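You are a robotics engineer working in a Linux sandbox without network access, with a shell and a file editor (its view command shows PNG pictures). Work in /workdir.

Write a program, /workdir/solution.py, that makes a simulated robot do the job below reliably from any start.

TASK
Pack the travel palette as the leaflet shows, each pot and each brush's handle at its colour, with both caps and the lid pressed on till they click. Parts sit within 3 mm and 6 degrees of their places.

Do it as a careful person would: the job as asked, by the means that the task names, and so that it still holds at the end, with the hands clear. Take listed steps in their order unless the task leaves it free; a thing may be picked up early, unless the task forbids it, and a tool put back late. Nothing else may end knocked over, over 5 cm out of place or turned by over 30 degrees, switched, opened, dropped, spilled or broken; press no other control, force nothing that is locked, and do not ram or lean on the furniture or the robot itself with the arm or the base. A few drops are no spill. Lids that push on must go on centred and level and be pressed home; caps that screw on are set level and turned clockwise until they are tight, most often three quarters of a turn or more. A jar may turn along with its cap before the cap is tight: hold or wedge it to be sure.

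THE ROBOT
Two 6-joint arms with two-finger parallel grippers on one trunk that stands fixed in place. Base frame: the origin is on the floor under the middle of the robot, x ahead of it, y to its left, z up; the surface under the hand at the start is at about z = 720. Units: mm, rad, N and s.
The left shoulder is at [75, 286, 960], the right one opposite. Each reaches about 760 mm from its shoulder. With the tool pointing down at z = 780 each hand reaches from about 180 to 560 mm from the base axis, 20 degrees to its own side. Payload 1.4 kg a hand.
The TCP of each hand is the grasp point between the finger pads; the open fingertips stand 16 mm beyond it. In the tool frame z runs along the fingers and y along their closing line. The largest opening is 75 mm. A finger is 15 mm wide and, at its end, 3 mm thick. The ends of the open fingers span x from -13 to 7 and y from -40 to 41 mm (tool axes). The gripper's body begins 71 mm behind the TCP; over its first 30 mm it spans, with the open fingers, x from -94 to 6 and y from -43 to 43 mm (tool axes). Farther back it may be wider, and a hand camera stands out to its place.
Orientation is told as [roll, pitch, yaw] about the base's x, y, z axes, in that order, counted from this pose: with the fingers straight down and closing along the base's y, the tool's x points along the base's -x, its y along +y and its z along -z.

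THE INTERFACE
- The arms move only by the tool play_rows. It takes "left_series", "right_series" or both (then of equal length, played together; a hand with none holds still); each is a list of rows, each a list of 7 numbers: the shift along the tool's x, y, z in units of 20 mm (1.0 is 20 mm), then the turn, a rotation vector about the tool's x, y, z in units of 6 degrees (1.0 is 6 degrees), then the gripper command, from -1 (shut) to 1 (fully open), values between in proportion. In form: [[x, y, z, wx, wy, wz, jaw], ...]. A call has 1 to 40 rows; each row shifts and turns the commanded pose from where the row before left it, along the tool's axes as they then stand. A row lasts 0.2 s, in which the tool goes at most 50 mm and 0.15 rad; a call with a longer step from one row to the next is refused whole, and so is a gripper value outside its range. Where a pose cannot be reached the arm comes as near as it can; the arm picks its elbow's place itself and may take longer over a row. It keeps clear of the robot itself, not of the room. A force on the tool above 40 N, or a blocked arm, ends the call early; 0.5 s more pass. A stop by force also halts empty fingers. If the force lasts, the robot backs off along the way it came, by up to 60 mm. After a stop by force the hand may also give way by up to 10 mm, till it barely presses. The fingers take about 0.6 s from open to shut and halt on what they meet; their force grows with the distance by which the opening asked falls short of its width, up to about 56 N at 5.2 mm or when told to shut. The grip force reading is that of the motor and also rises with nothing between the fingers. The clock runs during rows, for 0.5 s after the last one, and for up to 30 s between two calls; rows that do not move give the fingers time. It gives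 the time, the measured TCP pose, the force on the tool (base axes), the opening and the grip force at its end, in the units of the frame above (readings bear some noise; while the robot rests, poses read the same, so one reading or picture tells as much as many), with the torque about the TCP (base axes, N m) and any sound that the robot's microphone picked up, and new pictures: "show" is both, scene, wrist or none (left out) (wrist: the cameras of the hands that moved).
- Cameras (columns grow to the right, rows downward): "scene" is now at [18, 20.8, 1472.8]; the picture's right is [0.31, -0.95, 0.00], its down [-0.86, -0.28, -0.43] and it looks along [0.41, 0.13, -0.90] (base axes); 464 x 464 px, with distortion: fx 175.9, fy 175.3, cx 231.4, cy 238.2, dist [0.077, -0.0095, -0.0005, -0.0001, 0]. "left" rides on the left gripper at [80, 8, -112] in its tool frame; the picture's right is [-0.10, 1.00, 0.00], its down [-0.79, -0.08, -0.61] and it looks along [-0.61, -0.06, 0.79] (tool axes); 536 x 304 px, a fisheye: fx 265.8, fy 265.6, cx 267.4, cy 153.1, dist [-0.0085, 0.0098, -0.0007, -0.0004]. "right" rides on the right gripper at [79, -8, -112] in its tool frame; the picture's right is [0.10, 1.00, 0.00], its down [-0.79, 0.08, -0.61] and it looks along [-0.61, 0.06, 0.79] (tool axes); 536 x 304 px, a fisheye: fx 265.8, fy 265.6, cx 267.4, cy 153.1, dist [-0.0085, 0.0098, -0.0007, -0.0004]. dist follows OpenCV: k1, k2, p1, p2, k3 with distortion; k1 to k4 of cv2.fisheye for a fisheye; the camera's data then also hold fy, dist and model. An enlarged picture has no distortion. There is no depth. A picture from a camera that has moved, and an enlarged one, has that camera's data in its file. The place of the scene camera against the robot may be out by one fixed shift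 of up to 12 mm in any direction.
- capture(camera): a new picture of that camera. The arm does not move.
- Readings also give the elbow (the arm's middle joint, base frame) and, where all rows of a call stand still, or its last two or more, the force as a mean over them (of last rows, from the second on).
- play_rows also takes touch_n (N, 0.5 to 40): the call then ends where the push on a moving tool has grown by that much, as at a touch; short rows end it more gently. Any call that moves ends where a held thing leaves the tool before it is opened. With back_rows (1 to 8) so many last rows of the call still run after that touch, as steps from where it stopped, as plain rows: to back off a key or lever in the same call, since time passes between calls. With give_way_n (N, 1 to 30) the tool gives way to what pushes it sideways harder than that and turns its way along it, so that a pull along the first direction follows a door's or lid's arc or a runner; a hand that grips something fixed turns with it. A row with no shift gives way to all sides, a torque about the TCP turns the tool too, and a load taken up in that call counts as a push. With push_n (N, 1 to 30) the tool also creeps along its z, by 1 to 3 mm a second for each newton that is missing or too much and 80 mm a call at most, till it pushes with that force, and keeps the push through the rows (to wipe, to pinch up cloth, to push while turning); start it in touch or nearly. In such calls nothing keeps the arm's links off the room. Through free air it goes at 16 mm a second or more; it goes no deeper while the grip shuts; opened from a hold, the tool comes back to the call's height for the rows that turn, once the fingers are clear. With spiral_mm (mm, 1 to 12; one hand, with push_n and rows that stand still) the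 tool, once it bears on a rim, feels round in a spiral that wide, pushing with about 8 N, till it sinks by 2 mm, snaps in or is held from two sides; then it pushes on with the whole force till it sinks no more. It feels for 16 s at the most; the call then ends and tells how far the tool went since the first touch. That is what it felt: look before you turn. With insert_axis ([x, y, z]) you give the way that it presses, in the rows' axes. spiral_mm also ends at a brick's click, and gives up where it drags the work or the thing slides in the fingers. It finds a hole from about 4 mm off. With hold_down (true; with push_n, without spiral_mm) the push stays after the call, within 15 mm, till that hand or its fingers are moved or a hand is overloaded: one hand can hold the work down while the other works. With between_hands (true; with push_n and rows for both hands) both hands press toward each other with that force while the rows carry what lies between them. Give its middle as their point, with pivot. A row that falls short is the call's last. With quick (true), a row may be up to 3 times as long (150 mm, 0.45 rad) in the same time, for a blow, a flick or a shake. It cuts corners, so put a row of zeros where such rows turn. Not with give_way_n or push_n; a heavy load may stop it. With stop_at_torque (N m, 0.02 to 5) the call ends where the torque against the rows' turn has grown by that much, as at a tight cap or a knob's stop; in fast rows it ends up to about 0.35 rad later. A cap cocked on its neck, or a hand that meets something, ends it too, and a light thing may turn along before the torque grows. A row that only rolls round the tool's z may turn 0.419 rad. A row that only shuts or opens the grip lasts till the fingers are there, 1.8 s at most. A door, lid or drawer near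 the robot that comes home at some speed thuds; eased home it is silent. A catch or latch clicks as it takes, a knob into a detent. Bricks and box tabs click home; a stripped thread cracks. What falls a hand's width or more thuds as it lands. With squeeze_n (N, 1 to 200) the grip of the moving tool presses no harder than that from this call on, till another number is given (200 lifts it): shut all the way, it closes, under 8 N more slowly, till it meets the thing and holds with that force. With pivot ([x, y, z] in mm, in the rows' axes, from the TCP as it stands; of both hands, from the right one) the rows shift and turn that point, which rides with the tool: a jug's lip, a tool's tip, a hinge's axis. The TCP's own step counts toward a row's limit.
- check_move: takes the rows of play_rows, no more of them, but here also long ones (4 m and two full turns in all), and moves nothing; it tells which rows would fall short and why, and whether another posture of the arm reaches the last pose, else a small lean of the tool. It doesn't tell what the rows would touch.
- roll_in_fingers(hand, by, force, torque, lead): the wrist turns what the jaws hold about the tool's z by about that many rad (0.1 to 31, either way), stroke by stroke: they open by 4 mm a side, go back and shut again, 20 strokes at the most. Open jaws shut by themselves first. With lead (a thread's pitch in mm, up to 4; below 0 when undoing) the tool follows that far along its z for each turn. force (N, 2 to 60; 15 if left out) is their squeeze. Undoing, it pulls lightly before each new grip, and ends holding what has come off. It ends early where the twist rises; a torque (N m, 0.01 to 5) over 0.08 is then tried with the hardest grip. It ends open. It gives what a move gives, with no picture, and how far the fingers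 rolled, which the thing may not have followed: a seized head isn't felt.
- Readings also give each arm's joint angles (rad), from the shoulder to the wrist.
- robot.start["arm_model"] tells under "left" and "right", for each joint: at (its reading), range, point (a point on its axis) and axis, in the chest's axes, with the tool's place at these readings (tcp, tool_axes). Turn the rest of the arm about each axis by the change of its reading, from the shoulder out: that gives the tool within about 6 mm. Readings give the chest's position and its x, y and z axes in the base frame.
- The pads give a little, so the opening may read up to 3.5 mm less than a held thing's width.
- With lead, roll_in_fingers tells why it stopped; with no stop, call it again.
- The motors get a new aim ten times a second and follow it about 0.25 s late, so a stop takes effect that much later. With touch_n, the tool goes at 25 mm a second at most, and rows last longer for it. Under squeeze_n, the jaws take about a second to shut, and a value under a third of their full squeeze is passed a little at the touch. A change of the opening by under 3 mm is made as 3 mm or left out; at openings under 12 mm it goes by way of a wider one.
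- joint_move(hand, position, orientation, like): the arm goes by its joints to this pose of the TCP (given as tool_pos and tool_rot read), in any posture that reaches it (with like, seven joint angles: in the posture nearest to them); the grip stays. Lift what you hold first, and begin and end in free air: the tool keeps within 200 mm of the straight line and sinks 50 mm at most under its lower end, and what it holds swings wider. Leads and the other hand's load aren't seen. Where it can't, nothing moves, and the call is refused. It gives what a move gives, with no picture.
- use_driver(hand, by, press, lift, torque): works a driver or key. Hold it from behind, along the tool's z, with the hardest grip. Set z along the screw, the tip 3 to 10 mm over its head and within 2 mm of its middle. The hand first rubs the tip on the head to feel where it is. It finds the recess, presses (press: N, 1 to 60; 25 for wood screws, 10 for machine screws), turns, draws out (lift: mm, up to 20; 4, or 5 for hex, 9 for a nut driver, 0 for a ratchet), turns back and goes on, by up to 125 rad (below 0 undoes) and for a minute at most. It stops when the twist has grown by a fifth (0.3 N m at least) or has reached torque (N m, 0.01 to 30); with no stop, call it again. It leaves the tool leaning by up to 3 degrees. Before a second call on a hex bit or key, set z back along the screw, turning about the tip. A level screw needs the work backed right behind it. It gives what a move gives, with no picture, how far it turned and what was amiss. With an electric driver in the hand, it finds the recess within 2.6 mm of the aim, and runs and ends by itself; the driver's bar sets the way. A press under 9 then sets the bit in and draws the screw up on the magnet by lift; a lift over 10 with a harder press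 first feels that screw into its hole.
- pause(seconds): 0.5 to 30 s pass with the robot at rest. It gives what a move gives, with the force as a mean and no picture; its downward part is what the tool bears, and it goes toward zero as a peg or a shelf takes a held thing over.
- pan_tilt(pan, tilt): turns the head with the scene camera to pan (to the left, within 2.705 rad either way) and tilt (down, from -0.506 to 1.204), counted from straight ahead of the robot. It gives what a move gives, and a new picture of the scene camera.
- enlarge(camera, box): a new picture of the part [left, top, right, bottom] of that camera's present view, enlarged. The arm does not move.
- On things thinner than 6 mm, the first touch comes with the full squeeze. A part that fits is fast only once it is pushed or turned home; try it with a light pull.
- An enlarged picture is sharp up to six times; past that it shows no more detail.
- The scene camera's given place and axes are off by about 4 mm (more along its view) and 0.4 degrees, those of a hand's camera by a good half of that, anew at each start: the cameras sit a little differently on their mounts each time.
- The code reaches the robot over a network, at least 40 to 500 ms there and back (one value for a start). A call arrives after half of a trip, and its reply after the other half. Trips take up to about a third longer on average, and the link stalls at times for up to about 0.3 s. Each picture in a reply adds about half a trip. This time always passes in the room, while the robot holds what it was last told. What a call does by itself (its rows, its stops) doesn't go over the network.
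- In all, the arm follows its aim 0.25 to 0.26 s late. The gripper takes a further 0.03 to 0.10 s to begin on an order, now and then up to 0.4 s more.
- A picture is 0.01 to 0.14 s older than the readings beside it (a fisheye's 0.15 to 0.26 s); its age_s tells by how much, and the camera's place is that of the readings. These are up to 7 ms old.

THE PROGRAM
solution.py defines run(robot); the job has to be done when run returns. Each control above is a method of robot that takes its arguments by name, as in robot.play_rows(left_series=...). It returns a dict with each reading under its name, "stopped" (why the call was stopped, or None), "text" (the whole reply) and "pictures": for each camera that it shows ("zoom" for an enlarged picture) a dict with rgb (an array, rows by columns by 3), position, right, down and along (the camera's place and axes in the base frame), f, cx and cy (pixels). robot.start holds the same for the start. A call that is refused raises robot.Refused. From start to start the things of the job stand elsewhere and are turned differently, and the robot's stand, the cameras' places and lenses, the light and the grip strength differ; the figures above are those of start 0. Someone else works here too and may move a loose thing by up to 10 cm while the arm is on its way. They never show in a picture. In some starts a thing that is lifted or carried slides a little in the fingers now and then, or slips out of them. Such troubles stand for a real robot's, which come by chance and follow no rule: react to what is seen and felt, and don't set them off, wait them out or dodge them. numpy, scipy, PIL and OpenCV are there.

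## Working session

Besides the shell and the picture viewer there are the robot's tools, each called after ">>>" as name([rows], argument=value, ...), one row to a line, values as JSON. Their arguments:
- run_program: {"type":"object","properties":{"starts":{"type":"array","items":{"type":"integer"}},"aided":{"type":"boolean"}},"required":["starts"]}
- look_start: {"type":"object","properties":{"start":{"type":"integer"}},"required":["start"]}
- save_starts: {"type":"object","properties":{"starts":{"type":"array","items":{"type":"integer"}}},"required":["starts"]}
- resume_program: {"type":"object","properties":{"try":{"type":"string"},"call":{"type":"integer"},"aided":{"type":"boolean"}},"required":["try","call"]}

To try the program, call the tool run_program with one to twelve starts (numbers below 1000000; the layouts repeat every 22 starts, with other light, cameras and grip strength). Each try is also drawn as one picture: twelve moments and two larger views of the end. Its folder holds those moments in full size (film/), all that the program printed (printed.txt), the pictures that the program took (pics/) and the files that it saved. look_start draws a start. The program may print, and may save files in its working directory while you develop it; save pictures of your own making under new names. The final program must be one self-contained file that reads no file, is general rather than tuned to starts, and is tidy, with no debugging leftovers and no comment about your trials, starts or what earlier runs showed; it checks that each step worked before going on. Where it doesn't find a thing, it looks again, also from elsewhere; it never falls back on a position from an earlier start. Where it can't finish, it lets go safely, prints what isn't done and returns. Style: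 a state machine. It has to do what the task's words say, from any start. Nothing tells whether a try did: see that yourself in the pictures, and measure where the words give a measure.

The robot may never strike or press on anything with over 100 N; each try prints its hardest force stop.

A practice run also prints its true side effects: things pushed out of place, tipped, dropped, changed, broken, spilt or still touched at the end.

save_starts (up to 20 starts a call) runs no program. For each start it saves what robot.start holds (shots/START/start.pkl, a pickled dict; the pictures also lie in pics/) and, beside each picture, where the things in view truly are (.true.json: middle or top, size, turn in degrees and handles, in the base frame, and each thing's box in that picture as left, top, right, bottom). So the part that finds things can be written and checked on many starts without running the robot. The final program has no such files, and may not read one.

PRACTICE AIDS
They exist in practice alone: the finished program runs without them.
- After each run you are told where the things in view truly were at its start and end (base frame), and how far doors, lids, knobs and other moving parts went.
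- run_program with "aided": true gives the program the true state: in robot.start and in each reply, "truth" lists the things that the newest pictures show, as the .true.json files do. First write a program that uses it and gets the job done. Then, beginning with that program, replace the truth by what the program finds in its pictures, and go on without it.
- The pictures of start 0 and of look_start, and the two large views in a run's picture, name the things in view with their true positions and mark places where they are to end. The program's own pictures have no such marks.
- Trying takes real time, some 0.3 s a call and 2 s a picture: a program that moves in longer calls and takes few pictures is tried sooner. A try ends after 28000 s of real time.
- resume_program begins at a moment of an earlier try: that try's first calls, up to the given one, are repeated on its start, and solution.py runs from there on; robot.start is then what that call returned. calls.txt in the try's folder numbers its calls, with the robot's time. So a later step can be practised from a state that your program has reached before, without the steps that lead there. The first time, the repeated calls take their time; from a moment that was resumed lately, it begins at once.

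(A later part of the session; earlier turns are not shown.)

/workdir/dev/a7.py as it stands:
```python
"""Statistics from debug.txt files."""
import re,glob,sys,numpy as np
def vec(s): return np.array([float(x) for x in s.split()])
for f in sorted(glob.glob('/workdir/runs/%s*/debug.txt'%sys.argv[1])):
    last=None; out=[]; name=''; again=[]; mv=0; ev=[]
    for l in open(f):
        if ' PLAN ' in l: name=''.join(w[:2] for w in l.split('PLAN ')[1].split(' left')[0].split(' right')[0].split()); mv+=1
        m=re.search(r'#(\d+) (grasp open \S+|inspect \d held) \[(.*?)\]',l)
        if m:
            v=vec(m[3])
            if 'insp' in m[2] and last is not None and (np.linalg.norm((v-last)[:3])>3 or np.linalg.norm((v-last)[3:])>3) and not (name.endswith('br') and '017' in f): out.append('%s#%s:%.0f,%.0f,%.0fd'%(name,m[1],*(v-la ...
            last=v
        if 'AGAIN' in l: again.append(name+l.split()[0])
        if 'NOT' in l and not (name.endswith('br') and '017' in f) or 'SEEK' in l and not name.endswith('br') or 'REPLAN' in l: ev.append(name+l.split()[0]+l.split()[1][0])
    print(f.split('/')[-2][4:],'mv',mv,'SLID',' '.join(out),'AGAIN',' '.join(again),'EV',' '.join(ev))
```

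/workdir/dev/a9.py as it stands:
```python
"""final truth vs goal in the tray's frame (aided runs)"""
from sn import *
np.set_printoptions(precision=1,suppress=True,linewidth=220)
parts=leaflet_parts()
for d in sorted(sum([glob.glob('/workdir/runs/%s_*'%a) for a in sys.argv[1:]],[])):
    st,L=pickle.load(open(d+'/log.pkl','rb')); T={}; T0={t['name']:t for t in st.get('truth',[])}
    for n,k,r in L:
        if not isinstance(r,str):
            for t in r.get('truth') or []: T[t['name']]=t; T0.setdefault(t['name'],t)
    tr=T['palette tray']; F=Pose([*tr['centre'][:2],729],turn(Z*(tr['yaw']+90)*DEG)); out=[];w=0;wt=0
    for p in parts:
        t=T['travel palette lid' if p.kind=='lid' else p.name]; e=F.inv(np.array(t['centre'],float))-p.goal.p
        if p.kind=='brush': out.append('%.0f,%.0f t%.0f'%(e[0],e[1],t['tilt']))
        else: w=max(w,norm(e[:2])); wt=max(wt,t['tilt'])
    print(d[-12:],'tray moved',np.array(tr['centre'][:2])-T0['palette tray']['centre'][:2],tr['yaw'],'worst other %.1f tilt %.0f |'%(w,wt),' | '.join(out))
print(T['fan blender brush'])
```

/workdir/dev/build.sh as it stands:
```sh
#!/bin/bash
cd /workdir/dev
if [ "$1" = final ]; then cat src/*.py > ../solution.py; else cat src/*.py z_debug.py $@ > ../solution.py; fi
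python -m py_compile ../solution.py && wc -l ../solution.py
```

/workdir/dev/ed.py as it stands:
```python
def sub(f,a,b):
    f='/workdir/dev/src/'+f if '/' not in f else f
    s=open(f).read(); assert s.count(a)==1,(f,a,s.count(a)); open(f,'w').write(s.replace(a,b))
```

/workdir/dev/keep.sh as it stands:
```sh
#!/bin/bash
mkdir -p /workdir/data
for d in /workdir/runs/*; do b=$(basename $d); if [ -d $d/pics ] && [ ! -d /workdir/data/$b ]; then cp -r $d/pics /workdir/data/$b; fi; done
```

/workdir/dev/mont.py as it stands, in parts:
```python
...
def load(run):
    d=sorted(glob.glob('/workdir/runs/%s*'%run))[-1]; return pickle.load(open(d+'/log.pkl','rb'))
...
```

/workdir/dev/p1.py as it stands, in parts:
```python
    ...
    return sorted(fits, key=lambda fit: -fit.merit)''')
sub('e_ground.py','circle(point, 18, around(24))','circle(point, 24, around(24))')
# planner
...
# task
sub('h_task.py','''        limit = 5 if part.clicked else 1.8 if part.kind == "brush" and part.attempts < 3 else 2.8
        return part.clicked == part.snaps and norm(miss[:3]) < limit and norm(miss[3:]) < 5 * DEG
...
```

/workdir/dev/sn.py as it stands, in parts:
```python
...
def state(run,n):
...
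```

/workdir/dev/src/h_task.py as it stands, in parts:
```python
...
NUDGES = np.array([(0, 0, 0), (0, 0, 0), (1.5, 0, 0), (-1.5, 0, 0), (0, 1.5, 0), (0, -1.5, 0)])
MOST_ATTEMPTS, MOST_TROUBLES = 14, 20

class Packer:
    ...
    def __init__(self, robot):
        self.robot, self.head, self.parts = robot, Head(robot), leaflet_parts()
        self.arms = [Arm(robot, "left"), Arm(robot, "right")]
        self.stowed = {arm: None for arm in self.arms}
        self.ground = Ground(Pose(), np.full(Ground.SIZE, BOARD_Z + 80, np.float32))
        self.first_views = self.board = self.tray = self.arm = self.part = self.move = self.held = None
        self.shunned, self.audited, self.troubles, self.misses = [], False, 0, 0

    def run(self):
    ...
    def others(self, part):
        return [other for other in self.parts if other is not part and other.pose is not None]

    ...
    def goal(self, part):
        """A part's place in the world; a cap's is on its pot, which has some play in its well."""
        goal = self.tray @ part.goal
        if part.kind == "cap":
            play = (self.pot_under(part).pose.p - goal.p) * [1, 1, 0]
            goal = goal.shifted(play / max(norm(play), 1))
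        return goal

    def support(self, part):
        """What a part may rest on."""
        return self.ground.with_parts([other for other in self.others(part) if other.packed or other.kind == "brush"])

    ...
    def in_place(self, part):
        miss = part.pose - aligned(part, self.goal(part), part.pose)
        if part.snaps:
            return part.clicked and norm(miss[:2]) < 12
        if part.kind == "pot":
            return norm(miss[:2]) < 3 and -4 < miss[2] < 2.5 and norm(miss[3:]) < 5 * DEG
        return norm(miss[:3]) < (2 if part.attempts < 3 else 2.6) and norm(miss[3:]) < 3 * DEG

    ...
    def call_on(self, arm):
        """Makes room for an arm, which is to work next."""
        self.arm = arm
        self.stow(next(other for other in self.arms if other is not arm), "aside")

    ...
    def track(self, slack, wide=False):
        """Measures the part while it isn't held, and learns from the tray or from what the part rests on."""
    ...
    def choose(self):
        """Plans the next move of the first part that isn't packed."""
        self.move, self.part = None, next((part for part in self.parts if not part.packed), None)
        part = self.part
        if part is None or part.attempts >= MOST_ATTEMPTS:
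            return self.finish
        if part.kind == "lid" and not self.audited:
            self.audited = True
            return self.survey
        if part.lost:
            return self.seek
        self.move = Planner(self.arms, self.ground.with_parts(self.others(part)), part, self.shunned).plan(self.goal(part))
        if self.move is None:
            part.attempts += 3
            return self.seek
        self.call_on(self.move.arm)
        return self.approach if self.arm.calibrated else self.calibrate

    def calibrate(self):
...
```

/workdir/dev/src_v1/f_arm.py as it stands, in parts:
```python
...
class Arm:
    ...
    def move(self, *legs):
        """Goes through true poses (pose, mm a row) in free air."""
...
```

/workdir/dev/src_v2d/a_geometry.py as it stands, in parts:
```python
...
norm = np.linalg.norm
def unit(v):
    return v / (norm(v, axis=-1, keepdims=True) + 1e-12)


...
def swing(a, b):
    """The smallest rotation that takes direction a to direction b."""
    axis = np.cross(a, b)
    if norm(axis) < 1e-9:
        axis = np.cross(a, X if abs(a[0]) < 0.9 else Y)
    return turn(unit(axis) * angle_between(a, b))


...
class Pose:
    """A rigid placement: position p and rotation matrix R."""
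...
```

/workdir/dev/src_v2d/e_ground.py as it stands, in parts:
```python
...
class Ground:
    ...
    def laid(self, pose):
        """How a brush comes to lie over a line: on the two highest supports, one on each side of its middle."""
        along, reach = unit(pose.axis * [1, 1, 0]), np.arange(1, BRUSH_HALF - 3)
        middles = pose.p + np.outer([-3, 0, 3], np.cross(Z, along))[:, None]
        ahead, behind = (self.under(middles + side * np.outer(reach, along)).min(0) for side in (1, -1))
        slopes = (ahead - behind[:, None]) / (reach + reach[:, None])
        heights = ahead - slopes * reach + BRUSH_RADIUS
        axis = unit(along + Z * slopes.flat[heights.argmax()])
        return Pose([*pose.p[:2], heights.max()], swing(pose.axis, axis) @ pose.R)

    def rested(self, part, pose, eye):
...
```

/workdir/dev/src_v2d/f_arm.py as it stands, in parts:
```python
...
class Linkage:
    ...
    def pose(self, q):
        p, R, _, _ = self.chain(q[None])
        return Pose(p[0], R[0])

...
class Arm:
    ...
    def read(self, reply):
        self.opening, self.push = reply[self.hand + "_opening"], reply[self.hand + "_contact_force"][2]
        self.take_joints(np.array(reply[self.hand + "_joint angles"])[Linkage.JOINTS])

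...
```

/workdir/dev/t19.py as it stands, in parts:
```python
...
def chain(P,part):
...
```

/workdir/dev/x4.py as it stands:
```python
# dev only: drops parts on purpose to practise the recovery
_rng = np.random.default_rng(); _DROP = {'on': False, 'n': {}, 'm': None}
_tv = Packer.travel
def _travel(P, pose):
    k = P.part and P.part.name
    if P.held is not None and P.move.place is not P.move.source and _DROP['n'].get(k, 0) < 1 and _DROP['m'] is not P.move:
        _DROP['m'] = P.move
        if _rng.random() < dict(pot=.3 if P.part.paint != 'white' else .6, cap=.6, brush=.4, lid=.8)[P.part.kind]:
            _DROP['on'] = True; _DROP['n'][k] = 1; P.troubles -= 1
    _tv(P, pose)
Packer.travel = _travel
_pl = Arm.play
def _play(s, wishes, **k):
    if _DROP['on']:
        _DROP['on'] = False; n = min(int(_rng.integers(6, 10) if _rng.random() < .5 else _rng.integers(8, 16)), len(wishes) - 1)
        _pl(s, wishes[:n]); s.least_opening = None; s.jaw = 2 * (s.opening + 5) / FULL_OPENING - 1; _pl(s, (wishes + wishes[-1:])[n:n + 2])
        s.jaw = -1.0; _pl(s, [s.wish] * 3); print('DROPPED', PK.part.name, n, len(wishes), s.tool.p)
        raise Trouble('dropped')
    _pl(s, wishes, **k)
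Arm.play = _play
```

```bash
cd /workdir/dev; export OMP_NUM_THREADS=1; python - <<'E'
from ed import sub
sub('e_ground.py','''        axis = unit(along + Z * slopes.flat[heights.argmax()])
        return Pose([*pose.p[:2], heights.max()], swing(pose.axis, axis) @ pose.R)
''','''        axis = unit(along + Z * slopes.flat[heights.argmax()])
        return Pose([*pose.p[:2], heights.max()], np.c_[np.cross(across, axis), across, axis])
''')
sub('e_ground.py','''        middles = pose.p + np.outer([-3, 0, 3], np.cross(Z, along))[:, None]
''','''        across = np.cross(Z, along)
        middles = pose.p + np.outer([-3, 0, 3], across)[:, None]
''')
sub('h_task.py','MOST_ATTEMPTS, MOST_TROUBLES = 14, 20','MOST_ATTEMPTS, MOST_TROUBLES = 22, 24')
sub('h_task.py','''        self.shunned, self.audited, self.troubles, self.misses = [], False, 0, 0
''','''        self.queue, self.stuck, self.shunned = list(self.parts), None, []
        self.audited, self.troubles, self.misses = False, 0, 0
''')
sub('h_task.py','''next((part for part in self.parts if not part.packed), None)
        part = self.part''','''next((part for part in self.queue if not part.packed), None)
        part = self.part''')
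sub('h_task.py','''        if self.move is None:
            part.attempts += 3
            return self.seek
        self.call_on(self.move.arm)
        return self.approach if self.arm.calibrated else self.calibrate
''','''        stuck_before, self.stuck = self.stuck is part, None if self.move else part
        if self.stuck:
            part.attempts += 3
            return self.make_room if stuck_before else self.seek
        self.call_on(self.move.arm)
        return self.approach if self.arm.calibrated else self.calibrate

    def make_room(self):
        """Lets a loose pot or brush go first if it leaves the fingers no room by the part."""
        skin = self.part.pose(self.part.shape.skin)
        gaps = {other: norm(other.pose(other.shape.skin)[:, None] - skin, axis=2).min()
                for other in self.others(self.part) if not (other.packed or other.lost or other.snaps)}
        nearest = min(gaps, key=gaps.get, default=None)
        if nearest is None or gaps[nearest] > 25:
            return self.seek
        self.queue.sort(key=lambda part: part is not nearest)
        return self.choose
''')
E
cat > e54.py <<'E'
from t19 import *
for run,n in [('023_start474',499),('023_start477',579),('023_start473',406)]:
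    P,arm,v,s=state(run,n); P.track(22,True); P.call_on=lambda a: None
    for p in P.parts:
        if p.kind=='brush' and not p.packed and p is not P.part: p.pose=P.support(p).laid(p.pose) if run[-1]=='3' else p.pose
    for k in range(7):
        r=P.choose(); print(run,P.part.name,r.__name__,flush=True)
        if r.__name__=='make_room': print('  ->',P.make_room().__name__)
        elif P.move:
            part=P.part; print('    ',chain(P,part)); part.packed=True; part.pose=P.goal(part)
            if run[-1]!='3' or part.kind=='cap': break
E
python e54.py
```

```text
023_start474 short flat brush approach
     l23/-6>0/9 t90 o14
023_start477 short flat brush approach
     l12/0>0/9 t90 o24
023_start473 white pot cap seek
023_start473 white pot cap make_room
  -> choose
023_start473 short flat brush approach
     l0/0>0/0 t90 o24
023_start473 white pot cap approach
     l-71/50>30/-30 t100 o50 | l-149/29>-90/30 t90 o50 | r-89/-39>156/42 t8 o50 | l-48/-15>12/-15 t0 o50
```

```bash
cd /workdir/dev; ./build.sh; cp -r src src_v2e
```

```text
2116 ../solution.py
```

>>> run_program(starts=[672,673,674,675,676,677,678,679,680,681], aided=true)

```text
start 672: the program ran to its end; ended at 761 s after 536 calls; force stops 0; side effects: none; picture: runs/025_start672/film.png
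truly, at the start (base frame, mm): cobalt blue pot middle [350.0, -65.0, 745.0], turned -90.0 degrees; lamp black pot middle [557.0, -134.0, 747.0], turned 164.0 degrees; sap green pot middle [415.0, -132.0, 747.0], turned -90.0 degrees; cadmium red pot middle [521.0, -55.0, 747.0], turned 109.0 degrees; titanium white pot middle [350.0, -132.0, 745.0], turned -90.0 degrees; burnt sienna pot middle [461.0, -74.0, 747.0], turned 60.0 degrees; raw sienna pot middle [605.0, -53.0, 738.0], turned -170.0 degrees; lemon yellow pot middle [497.0, -143.0, 747.0], turned 39.0 degrees; short flat brush middle [408.0, 34.0, 749.0], turned -90.0 degrees; fan blender brush middle [407.0, 81.0, 749.0], turned -90.0 degrees; sable brush middle [408.0, -11.0, 749.0], turned -90.0 degrees; blue pot cap middle [268.0, -76.0, 735.0], turned -40.0 degrees; white pot cap middle [285.0, -132.0, 735.0], turned -90.0 degrees; travel palette lid middle [415.0, 595.0, 753.0], turned 0.0 degrees; palette tray middle [415.0, 280.0, 742.0], turned -90.0 degrees; palette board middle [415.0, 280.0, 735.0], turned -90.0 degrees
truly, at the end (base frame, mm): cobalt blue pot middle [489.0, 403.0, 749.0], turned -30.0 degrees; lamp black pot middle [490.0, 350.0, 751.0], turned 10.0 degrees; sap green pot middle [491.0, 294.0, 751.0], turned -42.0 degrees; cadmium red pot middle [491.0, 241.0, 751.0], turned -177.0 degrees; titanium white pot middle [340.0, 403.0, 749.0], turned 30.0 degrees; burnt sienna pot middle [340.0, 348.0, 751.0], turned 108.0 degrees; raw sienna pot middle [341.0, 294.0, 751.0], turned 11.0 degrees; lemon yellow pot middle [341.0, 240.0, 751.0], turned 172.0 degrees; short flat brush middle [414.0, 194.0, 748.0], turned -90.0 degrees; fan blender brush middle [415.0, 169.0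, 748.0], turned -90.0 degrees; sable brush middle [414.0, 143.0, 748.0], turned -90.0 degrees; blue pot cap middle [489.0, 403.0, 764.0], turned 32.0 degrees; white pot cap middle [340.0, 403.0, 764.0], turned -8.0 degrees; travel palette lid middle [415.0, 281.0, 771.0], turned -90.0 degrees
END calls 536 time 760 cpu 69 packed 14

start 673: the program ran to its end; ended at 1001 s after 598 calls; force stops 0; side effects: none; picture: runs/025_start673/film.png
truly, at the start (base frame, mm): cobalt blue pot middle [350.0, -265.0, 745.0], turned -90.0 degrees; lamp black pot middle [534.0, -335.0, 747.0], turned 95.0 degrees; sap green pot middle [415.0, -332.0, 747.0], turned -90.0 degrees; cadmium red pot middle [480.0, -265.0, 747.0], turned -90.0 degrees; titanium white pot middle [350.0, -332.0, 745.0], turned -90.0 degrees; burnt sienna pot middle [415.0, -265.0, 747.0], turned -90.0 degrees; raw sienna pot middle [543.0, -252.0, 747.0], turned -91.0 degrees; lemon yellow pot middle [480.0, -332.0, 747.0], turned -90.0 degrees; short flat brush middle [408.0, -166.0, 749.0], turned -90.0 degrees; fan blender brush middle [407.0, -119.0, 749.0], turned -90.0 degrees; sable brush middle [408.0, -211.0, 749.0], turned -90.0 degrees; blue pot cap middle [285.0, -265.0, 735.0], turned -90.0 degrees; white pot cap middle [285.0, -332.0, 735.0], turned -90.0 degrees; travel palette lid middle [415.0, 395.0, 753.0], turned 0.0 degrees; palette tray middle [415.0, 80.0, 742.0], turned -90.0 degrees; palette board middle [415.0, 80.0, 735.0], turned -90.0 degrees
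truly, at the end (base frame, mm): cobalt blue pot middle [490.0, 203.0, 749.0], turned -15.0 degrees; lamp black pot middle [490.0, 150.0, 751.0], turned -132.0 degrees; sap green pot middle [491.0, 95.0, 751.0], turned -54.0 degrees; cadmium red pot middle [491.0, 42.0, 751.0], turned -54.0 degrees; titanium white pot middle [341.0, 202.0, 749.0], turned -31.0 degrees; burnt sienna pot middle [341.0, 150.0, 751.0], turned -66.0 degrees; raw sienna pot middle [339.0, 95.0, 751.0], turned -67.0 degrees; lemon yellow pot middle [341.0, 42.0, 751.0], turned -42.0 degrees; short flat brush middle [414.0, -5.0, 748.0], turned -90.0 degrees; fan blender brush middle [415.0, -31.0, 748.0], turned -89.0 degrees; sable brush middle [415.0, -57.0, 748.0], turned -90.0 degrees; blue pot cap middle [490.0, 203.0, 764.0], turned 176.0 degrees; white pot cap middle [341.0, 202.0, 764.0], turned 48.0 degrees; travel palette lid middle [415.0, 81.0, 771.0], turned -90.0 degrees
END calls 598 time 1000 cpu 71 packed 14

start 674: the program ran to its end; ended at 1033 s after 695 calls; force stops 0; side effects: none; picture: runs/025_start674/film.png
truly, at the start (base frame, mm): cobalt blue pot middle [350.0, -115.0, 745.0], turned -90.0 degrees; lamp black pot middle [545.0, -182.0, 747.0], turned -90.0 degrees; sap green pot middle [415.0, -182.0, 747.0], turned -90.0 degrees; cadmium red pot middle [480.0, -115.0, 747.0], turned -90.0 degrees; titanium white pot middle [350.0, -182.0, 745.0], turned -90.0 degrees; burnt sienna pot middle [415.0, -115.0, 747.0], turned -90.0 degrees; raw sienna pot middle [619.0, -126.0, 737.0], turned -89.0 degrees; lemon yellow pot middle [480.0, -182.0, 747.0], turned -90.0 degrees; short flat brush middle [408.0, -16.0, 749.0],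 turned -90.0 degrees; fan blender brush middle [407.0, 31.0, 749.0], turned -90.0 degrees; sable brush middle [408.0, -61.0, 749.0], turned -90.0 degrees; blue pot cap middle [246.0, -84.0, 734.0], turned -173.0 degrees; white pot cap middle [243.0, -193.0, 732.0], turned 19.0 degrees; travel palette lid middle [415.0, 545.0, 753.0], turned 0.0 degrees; palette tray middle [415.0, 230.0, 742.0], turned -90.0 degrees; palette board middle [415.0, 230.0, 735.0], turned -90.0 degrees
truly, at the end (base frame, mm): cobalt blue pot middle [489.0, 354.0, 749.0], turned -78.0 degrees; lamp black pot middle [489.0, 300.0, 751.0], turned -78.0 degrees; sap green pot middle [489.0, 246.0, 751.0], turned -6.0 degrees; cadmium red pot middle [490.0, 192.0, 751.0], turned 19.0 degrees; titanium white pot middle [339.0, 354.0, 749.0], turned 30.0 degrees; burnt sienna pot middle [339.0, 300.0, 751.0], turned -42.0 degrees; raw sienna pot middle [340.0, 247.0, 751.0], turned 76.0 degrees; lemon yellow pot middle [340.0, 193.0, 751.0], turned -54.0 degrees; short flat brush middle [415.0, 147.0, 748.0], turned -89.0 degrees; fan blender brush middle [415.0, 120.0, 748.0], turned -90.0 degrees; sable brush middle [414.0, 94.0, 748.0], turned -90.0 degrees; blue pot cap middle [489.0, 354.0, 764.0], turned -150.0 degrees; white pot cap middle [339.0, 354.0, 764.0], turned 43.0 degrees; travel palette lid middle [414.0, 232.0, 771.0], turned -90.0 degrees
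END calls 695 time 1033 cpu 116 packed 14

start 675: the program ran to its end; ended at 970 s after 587 calls; force stops 0; side effects: none; picture: runs/025_start675/film.png
truly, at the start (base frame, mm): cobalt blue pot middle [350.0, -65.0, 745.0], turned -90.0 degrees; lamp black pot middle [570.0, -144.0, 747.0], turned 18.0 degrees; sap green pot middle [415.0, -132.0, 747.0], turned -90.0 degrees; cadmium red pot middle [480.0, -65.0, 747.0], turned -90.0 degrees; titanium white pot middle [350.0, -132.0, 745.0], turned -90.0 degrees; burnt sienna pot middle [415.0, -65.0, 747.0], turned -90.0 degrees; raw sienna pot middle [566.0, -75.0, 747.0], turned 75.0 degrees; lemon yellow pot middle [480.0, -132.0, 747.0], turned -90.0 degrees; short flat brush middle [408.0, 34.0, 749.0], turned -90.0 degrees; fan blender brush middle [407.0, 81.0, 749.0], turned -90.0 degrees; sable brush middle [408.0, -11.0, 749.0], turned -90.0 degrees; blue pot cap middle [261.0, -67.0, 735.0], turned -42.0 degrees; white pot cap middle [285.0, -132.0, 735.0], turned -90.0 degrees; travel palette lid middle [415.0, 595.0, 753.0], turned 0.0 degrees; folded blue t-shirt middle [434.0, -364.0, 749.0], turned -89.0 degrees; palette tray middle [415.0, 280.0, 742.0], turned -90.0 degrees
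truly, at the end (base frame, mm): cobalt blue pot middle [490.0, 402.0, 749.0], turned -29.0 degrees; lamp black pot middle [490.0, 348.0, 751.0], turned -7.0 degrees; sap green pot middle [491.0, 295.0, 751.0], turned -41.0 degrees; cadmium red pot middle [491.0, 241.0, 751.0], turned -18.0 degrees; titanium white pot middle [341.0, 403.0, 749.0], turned 126.0 degrees; burnt sienna pot middle [340.0, 349.0, 751.0], turned -41.0 degrees; raw sienna pot middle [341.0, 294.0, 751.0], turned -165.0 degrees; lemon yellow pot middle [339.0, 241.0, 751.0], turned 43.0 degrees; short flat brush middle [416.0, 195.0, 748.0], turned -90.0 degrees; fan blender brush middle [416.0, 169.0, 748.0], turned -90.0 degrees; sable brush middle [417.0, 143.0, 748.0], turned -90.0 degrees; blue pot cap middle [490.0, 402.0, 764.0], turned 53.0 degrees; white pot cap middle [341.0, 403.0, 764.0], turned -6.0 degrees; travel palette lid middle [415.0, 280.0, 771.0], turned -90.0 degrees
Trouble in carry: the part slipped out of the left hand
END calls 587 time 970 cpu 106 packed 14

start 676: the program ran to its end; ended at 1088 s after 682 calls; force stops 0; side effects: none; picture: runs/025_start676/film.png
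truly, at the start (base frame, mm): cobalt blue pot middle [400.0, -215.0, 745.0], turned -90.0 degrees; lamp black pot middle [595.0, -282.0, 747.0], turned -90.0 degrees; sap green pot middle [465.0, -282.0, 747.0], turned -90.0 degrees; cadmium red pot middle [557.0, -206.0, 747.0], turned 96.0 degrees; titanium white pot middle [383.0, -308.0, 745.0], turned -179.0 degrees; burnt sienna pot middle [465.0, -215.0, 747.0], turned -90.0 degrees; raw sienna pot middle [666.0, -192.0, 738.0], turned 124.0 degrees; lemon yellow pot middle [530.0, -282.0, 747.0], turned -90.0 degrees; short flat brush middle [458.0, -116.0, 749.0], turned -90.0 degrees; fan blender brush middle [457.0, -69.0, 749.0], turned -90.0 degrees; sable brush middle [458.0, -161.0, 749.0], turned -90.0 degrees; blue pot cap middle [339.0, -202.0, 735.0], turned 6.0 degrees; white pot cap middle [303.0, -276.0, 735.0], turned -1.0 degrees; travel palette lid middle [465.0, 445.0, 753.0], turned 0.0 degrees; palette tray middle [465.0, 130.0, 742.0], turned -90.0 degrees; palette board middle [465.0, 130.0, 735.0], turned -90.0 degrees
truly, at the end (base frame, mm): cobalt blue pot middle [540.0, 252.0, 749.0], turned -6.0 degrees; lamp black pot middle [539.0, 199.0, 751.0], turned 18.0 degrees; sap green pot middle [539.0, 145.0, 751.0], turned -15.0 degrees; cadmium red pot middle [540.0, 91.0, 751.0], turned -96.0 degrees; titanium white pot middle [390.0, 252.0, 749.0], turned -155.0 degrees; burnt sienna pot middle [389.0, 200.0, 751.0], turned -29.0 degrees; raw sienna pot middle [390.0, 145.0, 751.0], turned 113.0 degrees; lemon yellow pot middle [390.0, 90.0, 751.0], turned -42.0 degrees; short flat brush middle [466.0, 46.0, 748.0], turned -90.0 degrees; fan blender brush middle [466.0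, 19.0, 748.0], turned -90.0 degrees; sable brush middle [466.0, -7.0, 748.0], turned -90.0 degrees; blue pot cap middle [540.0, 252.0, 764.0], turned 46.0 degrees; white pot cap middle [390.0, 252.0, 764.0], turned 24.0 degrees; travel palette lid middle [465.0, 130.0, 771.0], turned -90.0 degrees
END calls 682 time 1087 cpu 97 packed 14

start 677: the program ran to its end; ended at 872 s after 583 calls; force stops 0; side effects: none; picture: runs/025_start677/film.png
truly, at the start (base frame, mm): cobalt blue pot middle [350.0, -115.0, 745.0], turned -90.0 degrees; lamp black pot middle [545.0, -182.0, 747.0], turned -90.0 degrees; sap green pot middle [415.0, -182.0, 747.0], turned -90.0 degrees; cadmium red pot middle [480.0, -115.0, 747.0], turned -90.0 degrees; titanium white pot middle [350.0, -182.0, 745.0], turned -90.0 degrees; burnt sienna pot middle [415.0, -115.0, 747.0], turned -90.0 degrees; raw sienna pot middle [579.0, -124.0, 747.0], turned -152.0 degrees; lemon yellow pot middle [480.0, -182.0, 747.0], turned -90.0 degrees; short flat brush middle [408.0, -16.0, 749.0], turned -90.0 degrees; fan blender brush middle [407.0, 31.0, 749.0], turned -90.0 degrees; sable brush middle [408.0, -61.0, 749.0], turned -90.0 degrees; blue pot cap middle [285.0, -115.0, 735.0], turned -90.0 degrees; white pot cap middle [241.0, -168.0, 732.0], turned 102.0 degrees; travel palette lid middle [415.0, 545.0, 753.0], turned 0.0 degrees; palette tray middle [415.0, 230.0, 742.0], turned -90.0 degrees; palette board middle [415.0, 230.0, 735.0], turned -90.0 degrees
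truly, at the end (base frame, mm): cobalt blue pot middle [490.0, 352.0, 749.0], turned -19.0 degrees; lamp black pot middle [490.0, 299.0, 751.0], turned -66.0 degrees; sap green pot middle [490.0, 244.0, 751.0], turned 7.0 degrees; cadmium red pot middle [491.0, 191.0, 751.0], turned 32.0 degrees; titanium white pot middle [341.0, 352.0, 749.0], turned -67.0 degrees; burnt sienna pot middle [339.0, 298.0, 751.0], turned -41.0 degrees; raw sienna pot middle [340.0, 244.0, 751.0], turned -19.0 degrees; lemon yellow pot middle [340.0, 191.0, 751.0], turned -42.0 degrees; short flat brush middle [413.0, 144.0, 748.0], turned -90.0 degrees; fan blender brush middle [414.0, 119.0, 748.0], turned -90.0 degrees; sable brush middle [415.0, 93.0, 748.0], turned -90.0 degrees; blue pot cap middle [490.0, 352.0, 764.0], turned -21.0 degrees; white pot cap middle [341.0, 352.0, 764.0], turned 125.0 degrees; travel palette lid middle [415.0, 230.0, 771.0], turned -90.0 degrees
END calls 583 time 872 cpu 75 packed 14

start 678: the program ran to its end; ended at 1009 s after 568 calls; force stops 0; side effects: none; picture: runs/025_start678/film.png
truly, at the start (base frame, mm): cobalt blue pot middle [350.0, -115.0, 745.0], turned -90.0 degrees; lamp black pot middle [543.0, -200.0, 747.0], turned -123.0 degrees; sap green pot middle [415.0, -182.0, 747.0], turned -90.0 degrees; cadmium red pot middle [491.0, -100.0, 747.0], turned 175.0 degrees; titanium white pot middle [350.0, -182.0, 745.0], turned -90.0 degrees; burnt sienna pot middle [415.0, -115.0, 747.0], turned -90.0 degrees; raw sienna pot middle [617.0, -50.0, 738.0], turned 142.0 degrees; lemon yellow pot middle [480.0, -182.0, 747.0], turned -90.0 degrees; short flat brush middle [408.0, -16.0, 749.0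], turned -90.0 degrees; fan blender brush middle [407.0, 31.0, 749.0], turned -90.0 degrees; sable brush middle [408.0, -61.0, 749.0], turned -90.0 degrees; blue pot cap middle [272.0, -76.0, 735.0], turned -99.0 degrees; white pot cap middle [268.0, -198.0, 735.0], turned 56.0 degrees; travel palette lid middle [415.0, 545.0, 753.0], turned 0.0 degrees; folded blue t-shirt middle [434.0, -414.0, 749.0], turned -89.0 degrees; folded blue t-shirt middle [451.0, -409.0, 729.0], turned -91.0 degrees
truly, at the end (base frame, mm): cobalt blue pot middle [490.0, 352.0, 749.0], turned -18.0 degrees; lamp black pot middle [491.0, 298.0, 751.0], turned -14.0 degrees; sap green pot middle [489.0, 244.0, 751.0], turned 18.0 degrees; cadmium red pot middle [491.0, 191.0, 751.0], turned -136.0 degrees; titanium white pot middle [341.0, 352.0, 749.0], turned -66.0 degrees; burnt sienna pot middle [340.0, 299.0, 751.0], turned -41.0 degrees; raw sienna pot middle [340.0, 245.0, 751.0], turned -110.0 degrees; lemon yellow pot middle [341.0, 191.0, 751.0], turned -42.0 degrees; short flat brush middle [417.0, 144.0, 748.0], turned -90.0 degrees; fan blender brush middle [416.0, 118.0, 748.0], turned -90.0 degrees; sable brush middle [416.0, 93.0, 748.0], turned -90.0 degrees; blue pot cap middle [490.0, 352.0, 764.0], turned -27.0 degrees; white pot cap middle [341.0, 352.0, 764.0], turned 20.0 degrees; travel palette lid middle [415.0, 230.0, 771.0], turned -90.0 degrees
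END calls 568 time 1008 cpu 83 packed 14

start 679: the program ran to its end; ended at 1205 s after 754 calls; force stops 0; side effects: none; picture: runs/025_start679/film.png
truly, at the start (base frame, mm): cobalt blue pot middle [400.0, -115.0, 745.0], turned -90.0 degrees; lamp black pot middle [671.0, -191.0, 737.0], turned -93.0 degrees; sap green pot middle [465.0, -182.0, 747.0], turned -90.0 degrees; cadmium red pot middle [536.0, -125.0, 747.0], turned 8.0 degrees; titanium white pot middle [392.0, -183.0, 745.0], turned -164.0 degrees; burnt sienna pot middle [465.0, -115.0, 747.0], turned -90.0 degrees; raw sienna pot middle [661.0, -116.0, 738.0], turned -153.0 degrees; lemon yellow pot middle [530.0, -182.0, 747.0], turned -90.0 degrees; short flat brush middle [458.0, -16.0, 749.0], turned -90.0 degrees; fan blender brush middle [457.0, 31.0, 749.0], turned -90.0 degrees; sable brush middle [458.0, -61.0, 749.0], turned -90.0 degrees; blue pot cap middle [294.0, -110.0, 733.0], turned 90.0 degrees; white pot cap middle [335.0, -182.0, 735.0], turned -90.0 degrees; travel palette lid middle [465.0, 545.0, 753.0], turned 0.0 degrees; folded blue t-shirt middle [484.0, -414.0, 749.0], turned -89.0 degrees; folded blue t-shirt middle [501.0, -409.0, 729.0], turned -91.0 degrees
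truly, at the end (base frame, mm): cobalt blue pot middle [540.0, 352.0, 749.0], turned -77.0 degrees; lamp black pot middle [540.0, 299.0, 751.0], turned 54.0 degrees; sap green pot middle [541.0, 244.0, 751.0], turned 8.0 degrees; cadmium red pot middle [541.0, 191.0, 751.0], turned 115.0 degrees; titanium white pot middle [391.0, 352.0, 749.0], turned -20.0 degrees; burnt sienna pot middle [391.0, 299.0, 751.0], turned -6.0 degrees; raw sienna pot middle [389.0, 245.0, 751.0], turned -118.0 degrees; lemon yellow pot middle [391.0, 191.0, 751.0], turned 54.0 degrees; short flat brush middle [466.0, 144.0, 748.0], turned -90.0 degrees; fan blender brush middle [466.0, 118.0, 748.0], turned -90.0 degrees; sable brush middle [466.0, 93.0, 748.0], turned -90.0 degrees; blue pot cap middle [540.0, 352.0, 764.0], turned 154.0 degrees; white pot cap middle [391.0, 352.0, 764.0], turned 102.0 degrees; travel palette lid middle [465.0, 230.0, 771.0], turned -90.0 degrees
END calls 754 time 1204 cpu 128 packed 14

start 680: the program ran to its end; ended at 823 s after 513 calls; force stops 0; side effects: none; picture: runs/025_start680/film.png
truly, at the start (base frame, mm): cobalt blue pot middle [300.0, -65.0, 745.0], turned -90.0 degrees; lamp black pot middle [507.0, -138.0, 747.0], turned -89.0 degrees; sap green pot middle [365.0, -132.0, 747.0], turned -90.0 degrees; cadmium red pot middle [430.0, -65.0, 747.0], turned -90.0 degrees; titanium white pot middle [300.0, -132.0, 745.0], turned -90.0 degrees; burnt sienna pot middle [365.0, -65.0, 747.0], turned -90.0 degrees; raw sienna pot middle [568.0, -63.0, 737.0], turned 84.0 degrees; lemon yellow pot middle [430.0, -132.0, 747.0], turned -90.0 degrees; short flat brush middle [357.0, 34.0, 749.0], turned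 -90.0 degrees; fan blender brush middle [357.0, 81.0, 749.0], turned -90.0 degrees; sable brush middle [358.0, -11.0, 749.0], turned -90.0 degrees; blue pot cap middle [195.0, -60.0, 733.0], turned -60.0 degrees; white pot cap middle [235.0, -132.0, 735.0], turned -90.0 degrees; travel palette lid middle [365.0, 595.0, 753.0], turned 0.0 degrees; palette tray middle [365.0, 280.0, 742.0], turned -90.0 degrees; palette board middle [365.0, 280.0, 735.0], turned -90.0 degrees
truly, at the end (base frame, mm): cobalt blue pot middle [441.0, 402.0, 749.0], turned -6.0 degrees; lamp black pot middle [441.0, 349.0, 751.0], turned -41.0 degrees; sap green pot middle [441.0, 295.0, 751.0], turned -30.0 degrees; cadmium red pot middle [440.0, 241.0, 751.0], turned -6.0 degrees; titanium white pot middle [289.0, 403.0, 749.0], turned 18.0 degrees; burnt sienna pot middle [291.0, 350.0, 751.0], turned 43.0 degrees; raw sienna pot middle [290.0, 294.0, 751.0], turned -171.0 degrees; lemon yellow pot middle [291.0, 240.0, 751.0], turned -102.0 degrees; short flat brush middle [366.0, 194.0, 748.0], turned -90.0 degrees; fan blender brush middle [366.0, 169.0, 748.0], turned -90.0 degrees; sable brush middle [366.0, 143.0, 748.0], turned -90.0 degrees; blue pot cap middle [441.0, 402.0, 764.0], turned -1.0 degrees; white pot cap middle [289.0, 403.0, 764.0], turned -102.0 degrees; travel palette lid middle [365.0, 281.0, 771.0], turned -90.0 degrees
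END calls 513 time 823 cpu 108 packed 14

start 681: the program ran to its end; ended at 1026 s after 714 calls; force stops 0; side effects: none; picture: runs/025_start681/film.png
truly, at the start (base frame, mm): cobalt blue pot middle [400.0, -215.0, 745.0], turned -90.0 degrees; lamp black pot middle [619.0, -287.0, 747.0], turned 163.0 degrees; sap green pot middle [465.0, -282.0, 747.0], turned -90.0 degrees; cadmium red pot middle [530.0, -215.0, 747.0], turned -90.0 degrees; titanium white pot middle [400.0, -282.0, 745.0], turned -90.0 degrees; burnt sienna pot middle [465.0, -215.0, 747.0], turned -90.0 degrees; raw sienna pot middle [669.0, -207.0, 738.0], turned -13.0 degrees; lemon yellow pot middle [530.0, -282.0, 747.0], turned -90.0 degrees; short flat brush middle [458.0, -116.0, 749.0], turned -90.0 degrees; fan blender brush middle [457.0, -69.0, 749.0], turned -90.0 degrees; sable brush middle [458.0, -161.0, 749.0], turned -90.0 degrees; blue pot cap middle [338.0, -181.0, 735.0], turned -157.0 degrees; white pot cap middle [339.0, -271.0, 735.0], turned -157.0 degrees; travel palette lid middle [465.0, 445.0, 753.0], turned 0.0 degrees; palette tray middle [465.0, 130.0, 742.0], turned -90.0 degrees; folded blue t-shirt middle [484.0, -514.0, 749.0], turned -89.0 degrees
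truly, at the end (base frame, mm): cobalt blue pot middle [539.0, 252.0, 749.0], turned -30.0 degrees; lamp black pot middle [539.0, 199.0, 751.0], turned -124.0 degrees; sap green pot middle [541.0, 144.0, 751.0], turned -30.0 degrees; cadmium red pot middle [541.0, 90.0, 751.0], turned -42.0 degrees; titanium white pot middle [391.0, 252.0, 749.0], turned -66.0 degrees; burnt sienna pot middle [390.0, 199.0, 751.0], turned -6.0 degrees; raw sienna pot middle [391.0, 145.0, 751.0], turned -25.0 degrees; lemon yellow pot middle [391.0, 91.0, 751.0], turned -42.0 degrees; short flat brush middle [464.0, 44.0, 748.0], turned -90.0 degrees; fan blender brush middle [466.0, 20.0, 748.0], turned -90.0 degrees; sable brush middle [465.0, -7.0, 748.0], turned -90.0 degrees; blue pot cap middle [539.0, 252.0, 764.0], turned -145.0 degrees; white pot cap middle [391.0, 252.0, 764.0], turned -118.0 degrees; travel palette lid middle [465.0, 130.0, 771.0], turned -90.0 degrees
END calls 714 time 1026 cpu 92 packed 14
```

```bash
cd /workdir/dev; ./keep.sh; export OMP_NUM_THREADS=1; python a9.py 025 | head -10; python a7.py 025; grep -h -B12 -A3 "AGAIN" ../runs/024_start661/debug.txt | cut -c1-140 | tail -9; grep -h -B4 -A5 "AGAIN" ../runs/024_start663/debug.txt | cut -c1-140
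```

```text
025_start672 tray moved [0. 1.] -90.0 worst other 1.7 tilt 0 | -1,-1 t90 | 0,-0 t90 | -1,-0 t90
025_start673 tray moved [0. 1.] -90.0 worst other 1.9 tilt 0 | -1,-0 t90 | 0,-0 t90 | 0,-0 t90
025_start674 tray moved [-1.  2.] -90.0 worst other 1.2 tilt 0 | 1,1 t90 | 1,-0 t90 | 0,-0 t90
025_start675 tray moved [0. 0.] -90.0 worst other 1.2 tilt 0 | 1,1 t90 | 1,1 t90 | 2,1 t90
025_start676 tray moved [0. 0.] -90.0 worst other 1.8 tilt 0 | 1,2 t90 | 1,1 t90 | 1,1 t90
025_start677 tray moved [0. 0.] -90.0 worst other 1.2 tilt 0 | -2,-0 t90 | -1,1 t90 | 0,1 t90
025_start678 tray moved [0. 0.] -90.0 worst other 1.2 tilt 0 | 2,-0 t90 | 1,-0 t90 | 1,1 t90
025_start679 tray moved [0. 0.] -90.0 worst other 1.2 tilt 0 | 1,-0 t90 | 1,-0 t90 | 1,1 t90
025_start680 tray moved [0. 1.] -90.0 worst other 1.9 tilt 0 | 1,-1 t90 | 1,-0 t90 | 1,-0 t90
025_start681 tray moved [0. 0.] -90.0 worst other 1.2 tilt 0 | -1,-0 t90 | 1,2 t90 | 0,1 t90
start672 mv 19 SLID li#512:-3,2,0d AGAIN whpoca#373 EV 
start673 mv 19 SLID coblpo#191:0,5,-0d li#566:-1,4,0d AGAIN carepo#43 sagrpo#86 tiwhpo#360 EV 
start674 mv 27 SLID  AGAIN leyepo#270 EV fablbr#603V
start675 mv 22 SLID blpoca#452:3,-2,-16d blpoca#454:-2,1,18d AGAIN  EV 
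start676 mv 25 SLID sagrpo#116:5,11,0d sagrpo#121:-2,4,0d AGAIN rasipo#304 EV 
start677 mv 21 SLID rasipo#303:1,3,0d li#557:-1,7,0d AGAIN  EV 
start678 mv 21 SLID  AGAIN busipo#338 tiwhpo#380 EV 
start679 mv 26 SLID  AGAIN  EV fablbr#663V
start680 mv 19 SLID  AGAIN  EV whpoca#341S
start681 mv 26 SLID lablpo#175:2,-3,0d AGAIN  EV shflbr#591V
  #272 inspect 1 held [-1.2  0.1 -1.3  0.2 -0.2 -0.1] to go [ -0.8   1.3 -14.2   0.2   0.2   0.4] misfit 1.8
  #276 inspect 1 held [-1.3  0.1 -1.2  0.1 -0.2 -0.1] to go [ -1.1  -2.8 -18.3  -0.3   0.2  -0.1] misfit 3.2
  #278 inspect 1 held [-1.2  0.1 -1.2  0.1 -0.2 -0.1] to go [  0.4  -0.9 -16.4  -0.1  -0.   -0.2] misfit 1.1
  #283 lower from [ 0.4 -0.9] to [-0.3 -0.9 -0.1  0.1 -0.1] gap 10.0 F 2.1
  #286 inspect 1 held [-1.3  0.1 -1.1  0.1 -0.1 -0.1] to go [  1.    0.7 -25.8   0.5  -0.4  -0.1] misfit 1.6
  #286 AGAIN burnt sienna pot
  #289 inspect 1 held [-1.2  0.1 -1.2  0.1 -0.1 -0.1] to go [  0.2   0.  -16.2   0.2   0.1   0.1] misfit 0.2
  #298 lower from [0.2 0. ] to [-0.5 -0.8  0.   0.1  0.1] gap 2.2 F 2.7
  #303 track A1 s0.84 c0.52 [ 0.2  0.1 -0. ] z751.6 tilt0
  #550 inspect 1 held [-1.7 -0.2 -0.2 -0.  -0.1 -0.1] to go [ -1.3   2.3 -11.2   0.1   0.1   0.2] misfit 2.7
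  #554 inspect 1 held [-1.8 -0.2 -0.  -0.  -0.1 -0.1] to go [ 0.5 -0.3 -9.9  0.   0.1 -0.1] misfit 0.6
  #558 lower from [ 0.5 -0.3] to [-1.6  1.3  0.2  0.5 -0. ] gap 8.8 F 4.5
  #561 inspect 1 held [-1.5 -0.2 -0.4 -0.1 -0.1 -0.1] to go [  1.5  -0.3 -24.    0.1  -0.1  -0.1] misfit 1.5
  #561 AGAIN blue pot cap
  #566 inspect 1 held [-1.6 -0.2 -0.3 -0.1 -0.1 -0.1] to go [ -1.2  -0.6 -11.4  -0.2   0.1   0. ] misfit 1.4
  #568 inspect 1 held [-1.7 -0.2 -0.2 -0.1 -0.1 -0.1] to go [ -0.4  -0.3 -11.3  -0.    0.2  -0.3] misfit 0.7
  #576 lower from [-0.4 -0.3] to [-1.4  0.1  0.1  0.4 -0.3] gap 1.4 F 4.1
   #579 {'heard': 'snap'}
  #579 press True [ -1.    0.1 -11.3  -0.    0.3  -0.5] F 19.7
```

```bash
cd /workdir/dev; export OMP_NUM_THREADS=1; cat > e55.py <<'E'
import glob,pickle,sys,re,numpy as np,collections
D=collections.defaultdict(list); A=collections.defaultdict(list)
for d in sorted(sum([glob.glob('/workdir/runs/%s_*'%a) for a in sys.argv[1:]],[])):
    st,L=pickle.load(open(d+'/log.pkl','rb')); T={}
    for n,k,r in L:
        if not isinstance(r,str):
            for t in r.get('truth') or []: T[t['name']]=t
    txt=open(d+'/debug.txt').read()
    for b in ('short flat brush','fan blender brush','sable brush'):
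        m=re.findall(r'VERIFY %s (ok|NOT) \[(.*?)\]'%b,txt)
        A[b]+=[float(x[1].split()[0]) for x in m]
        if m: D[b].append((float(m[-1][1].split()[0]),T[b]['centre'][0]-T['palette tray']['centre'][0]))
for b,v in D.items():
    v=np.array(v); e=v[:,1]-v[:,0]; print(b,len(v),'true-meas mean %.2f sd %.2f max %.1f | true mean %.2f sd %.2f max %.0f | all placements mean %.2f sd %.2f'%(e.mean(),e.std(),abs(e).max(),v[:,1].mean(),v[:,1].std(),abs(v[:,1]).max(),np.mean(A[b]),np.std(A[b])))
E
python e55.py 021 022 024 025; grep -h -B2 "VERIFY.*brush NOT" ../runs/02[45]*/debug.txt | grep -v track | grep -v "^--" | cut -c1-110
```

```text
short flat brush 43 true-meas mean -0.20 sd 0.52 max 1.2 | true mean 0.23 sd 1.14 max 2 | all placements mean 0.74 sd 1.17
fan blender brush 43 true-meas mean -0.23 sd 0.39 max 0.9 | true mean 0.30 sd 0.90 max 2 | all placements mean 0.78 sd 1.35
sable brush 43 true-meas mean -0.02 sd 0.40 max 0.9 | true mean 0.49 sd 0.87 max 2 | all placements mean 0.70 sd 0.96
  #621 lower from [-0.5 -0.6] to [-1.8 -0.9 -0.4  0.2  0.3] gap -0.7 F 0.0
  #626 VERIFY short flat brush NOT [ 3.   0.9 -0.  -0.  -0.   0.1]
  #583 lower from [-1.  -0.5] to [-1.7  0.3  0.1  0.3 -0. ] gap 0.6 F 3.3
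  #588 VERIFY short flat brush NOT [ 3.5  0.6 -0.   0.  -0.   0.3]
  #638 lower from [0.4 0.4] to [-0.5  0.1  0.   0.2  0.1] gap -0.4 F 1.3
  #643 VERIFY fan blender brush NOT [ 2.6 -0.8 -0.  -0.   0.   0. ]
  #674 lower from [-1.1 -0. ] to [-1.3  0.2 -0.  -0.  -0.1] gap -0.9 F 1.4
  #679 VERIFY fan blender brush NOT [ 3.  -0.4 -0.   0.  -0.  -0.1]
  #550 lower from [-0.2  0.3] to [-1.3  1.3 -0.   0.2  0.3] gap 0.0 F 1.1
  #555 VERIFY short flat brush NOT [ 1.9 -0.6 -0.  -0.   0.  -0.1]
  #613 lower from [-0.5  0.5] to [-1.6  1.   0.1  0.2  0.2] gap 0.1 F 0.8
  #618 VERIFY sable brush NOT [ 1.7 -1.4 -0.   0.  -0.   0. ]
  #458 lower from [-0.   0.1] to [-2.3  0.5 -0.1  0.1 -0. ] gap 0.6 F 0.8
  #463 VERIFY short flat brush NOT [ 2.1 -0.6 -0.   0.   0.  -0.1]
  #607 lower from [ 0.2 -0.3] to [-0.1 -1.7 -0.3  0.2 -0.2] gap 0.5 F 0.1
  #612 VERIFY short flat brush NOT [ 2.7  1.2  0.  -0.   0.   0.2]
  #673 lower from [-0.4 -0. ] to [-0.3 -0.5 -0.   0.1 -0.2] gap 0.7 F 2.6
  #678 VERIFY fan blender brush NOT [-4.6  0.6 -0.   0.  -0.   0.3]
  #707 lower from [-0.6  0.4] to [-0.8 -1.   0.1 -0.2 -0.1] gap -0.3 F 0.8
  #712 VERIFY fan blender brush NOT [ 3.7  0.7 -0.  -0.   0.  -0.1]
  #598 lower from [ 0.  -0.2] to [-0.5  0.1 -0.   0.1  0.1] gap -0.2 F 0.2
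  #603 VERIFY fan blender brush NOT [ 2.3 -0.5 -0.  -0.  -0.  -0.1]
  #658 lower from [-0.4  0.1] to [-0.6  0.5  0.2  0.1 -0.1] gap 0.7 F 4.2
  #663 VERIFY fan blender brush NOT [ 3.3 -0.4 -0.  -0.   0.   0.1]
  #586 lower from [ 0. -1.] to [-1.  -0.6 -0.2  0.2 -0. ] gap 0.6 F -0.4
  #591 VERIFY short flat brush NOT [ 1.9  0.8 -0.   0.   0.  -0.1]
```

```bash
cd /workdir/dev; python - <<'E'
from ed import sub
sub('h_task.py','(2 if part.attempts < 3 else 2.6)','(2 if part.attempts < 6 else 2.5)')
E
sed -i "s/dict(pot=.3 if P.part.paint != 'white' else .6, cap=.6, brush=.4, lid=.8)/dict(pot=.06, cap=.7, brush=.7, lid=.4)/" x4.py; grep -n "dict(pot" x4.py; ./build.sh x4.py
```

```text
8:        if _rng.random() < dict(pot=.06, cap=.7, brush=.7, lid=.4)[P.part.kind]:
2136 ../solution.py
```

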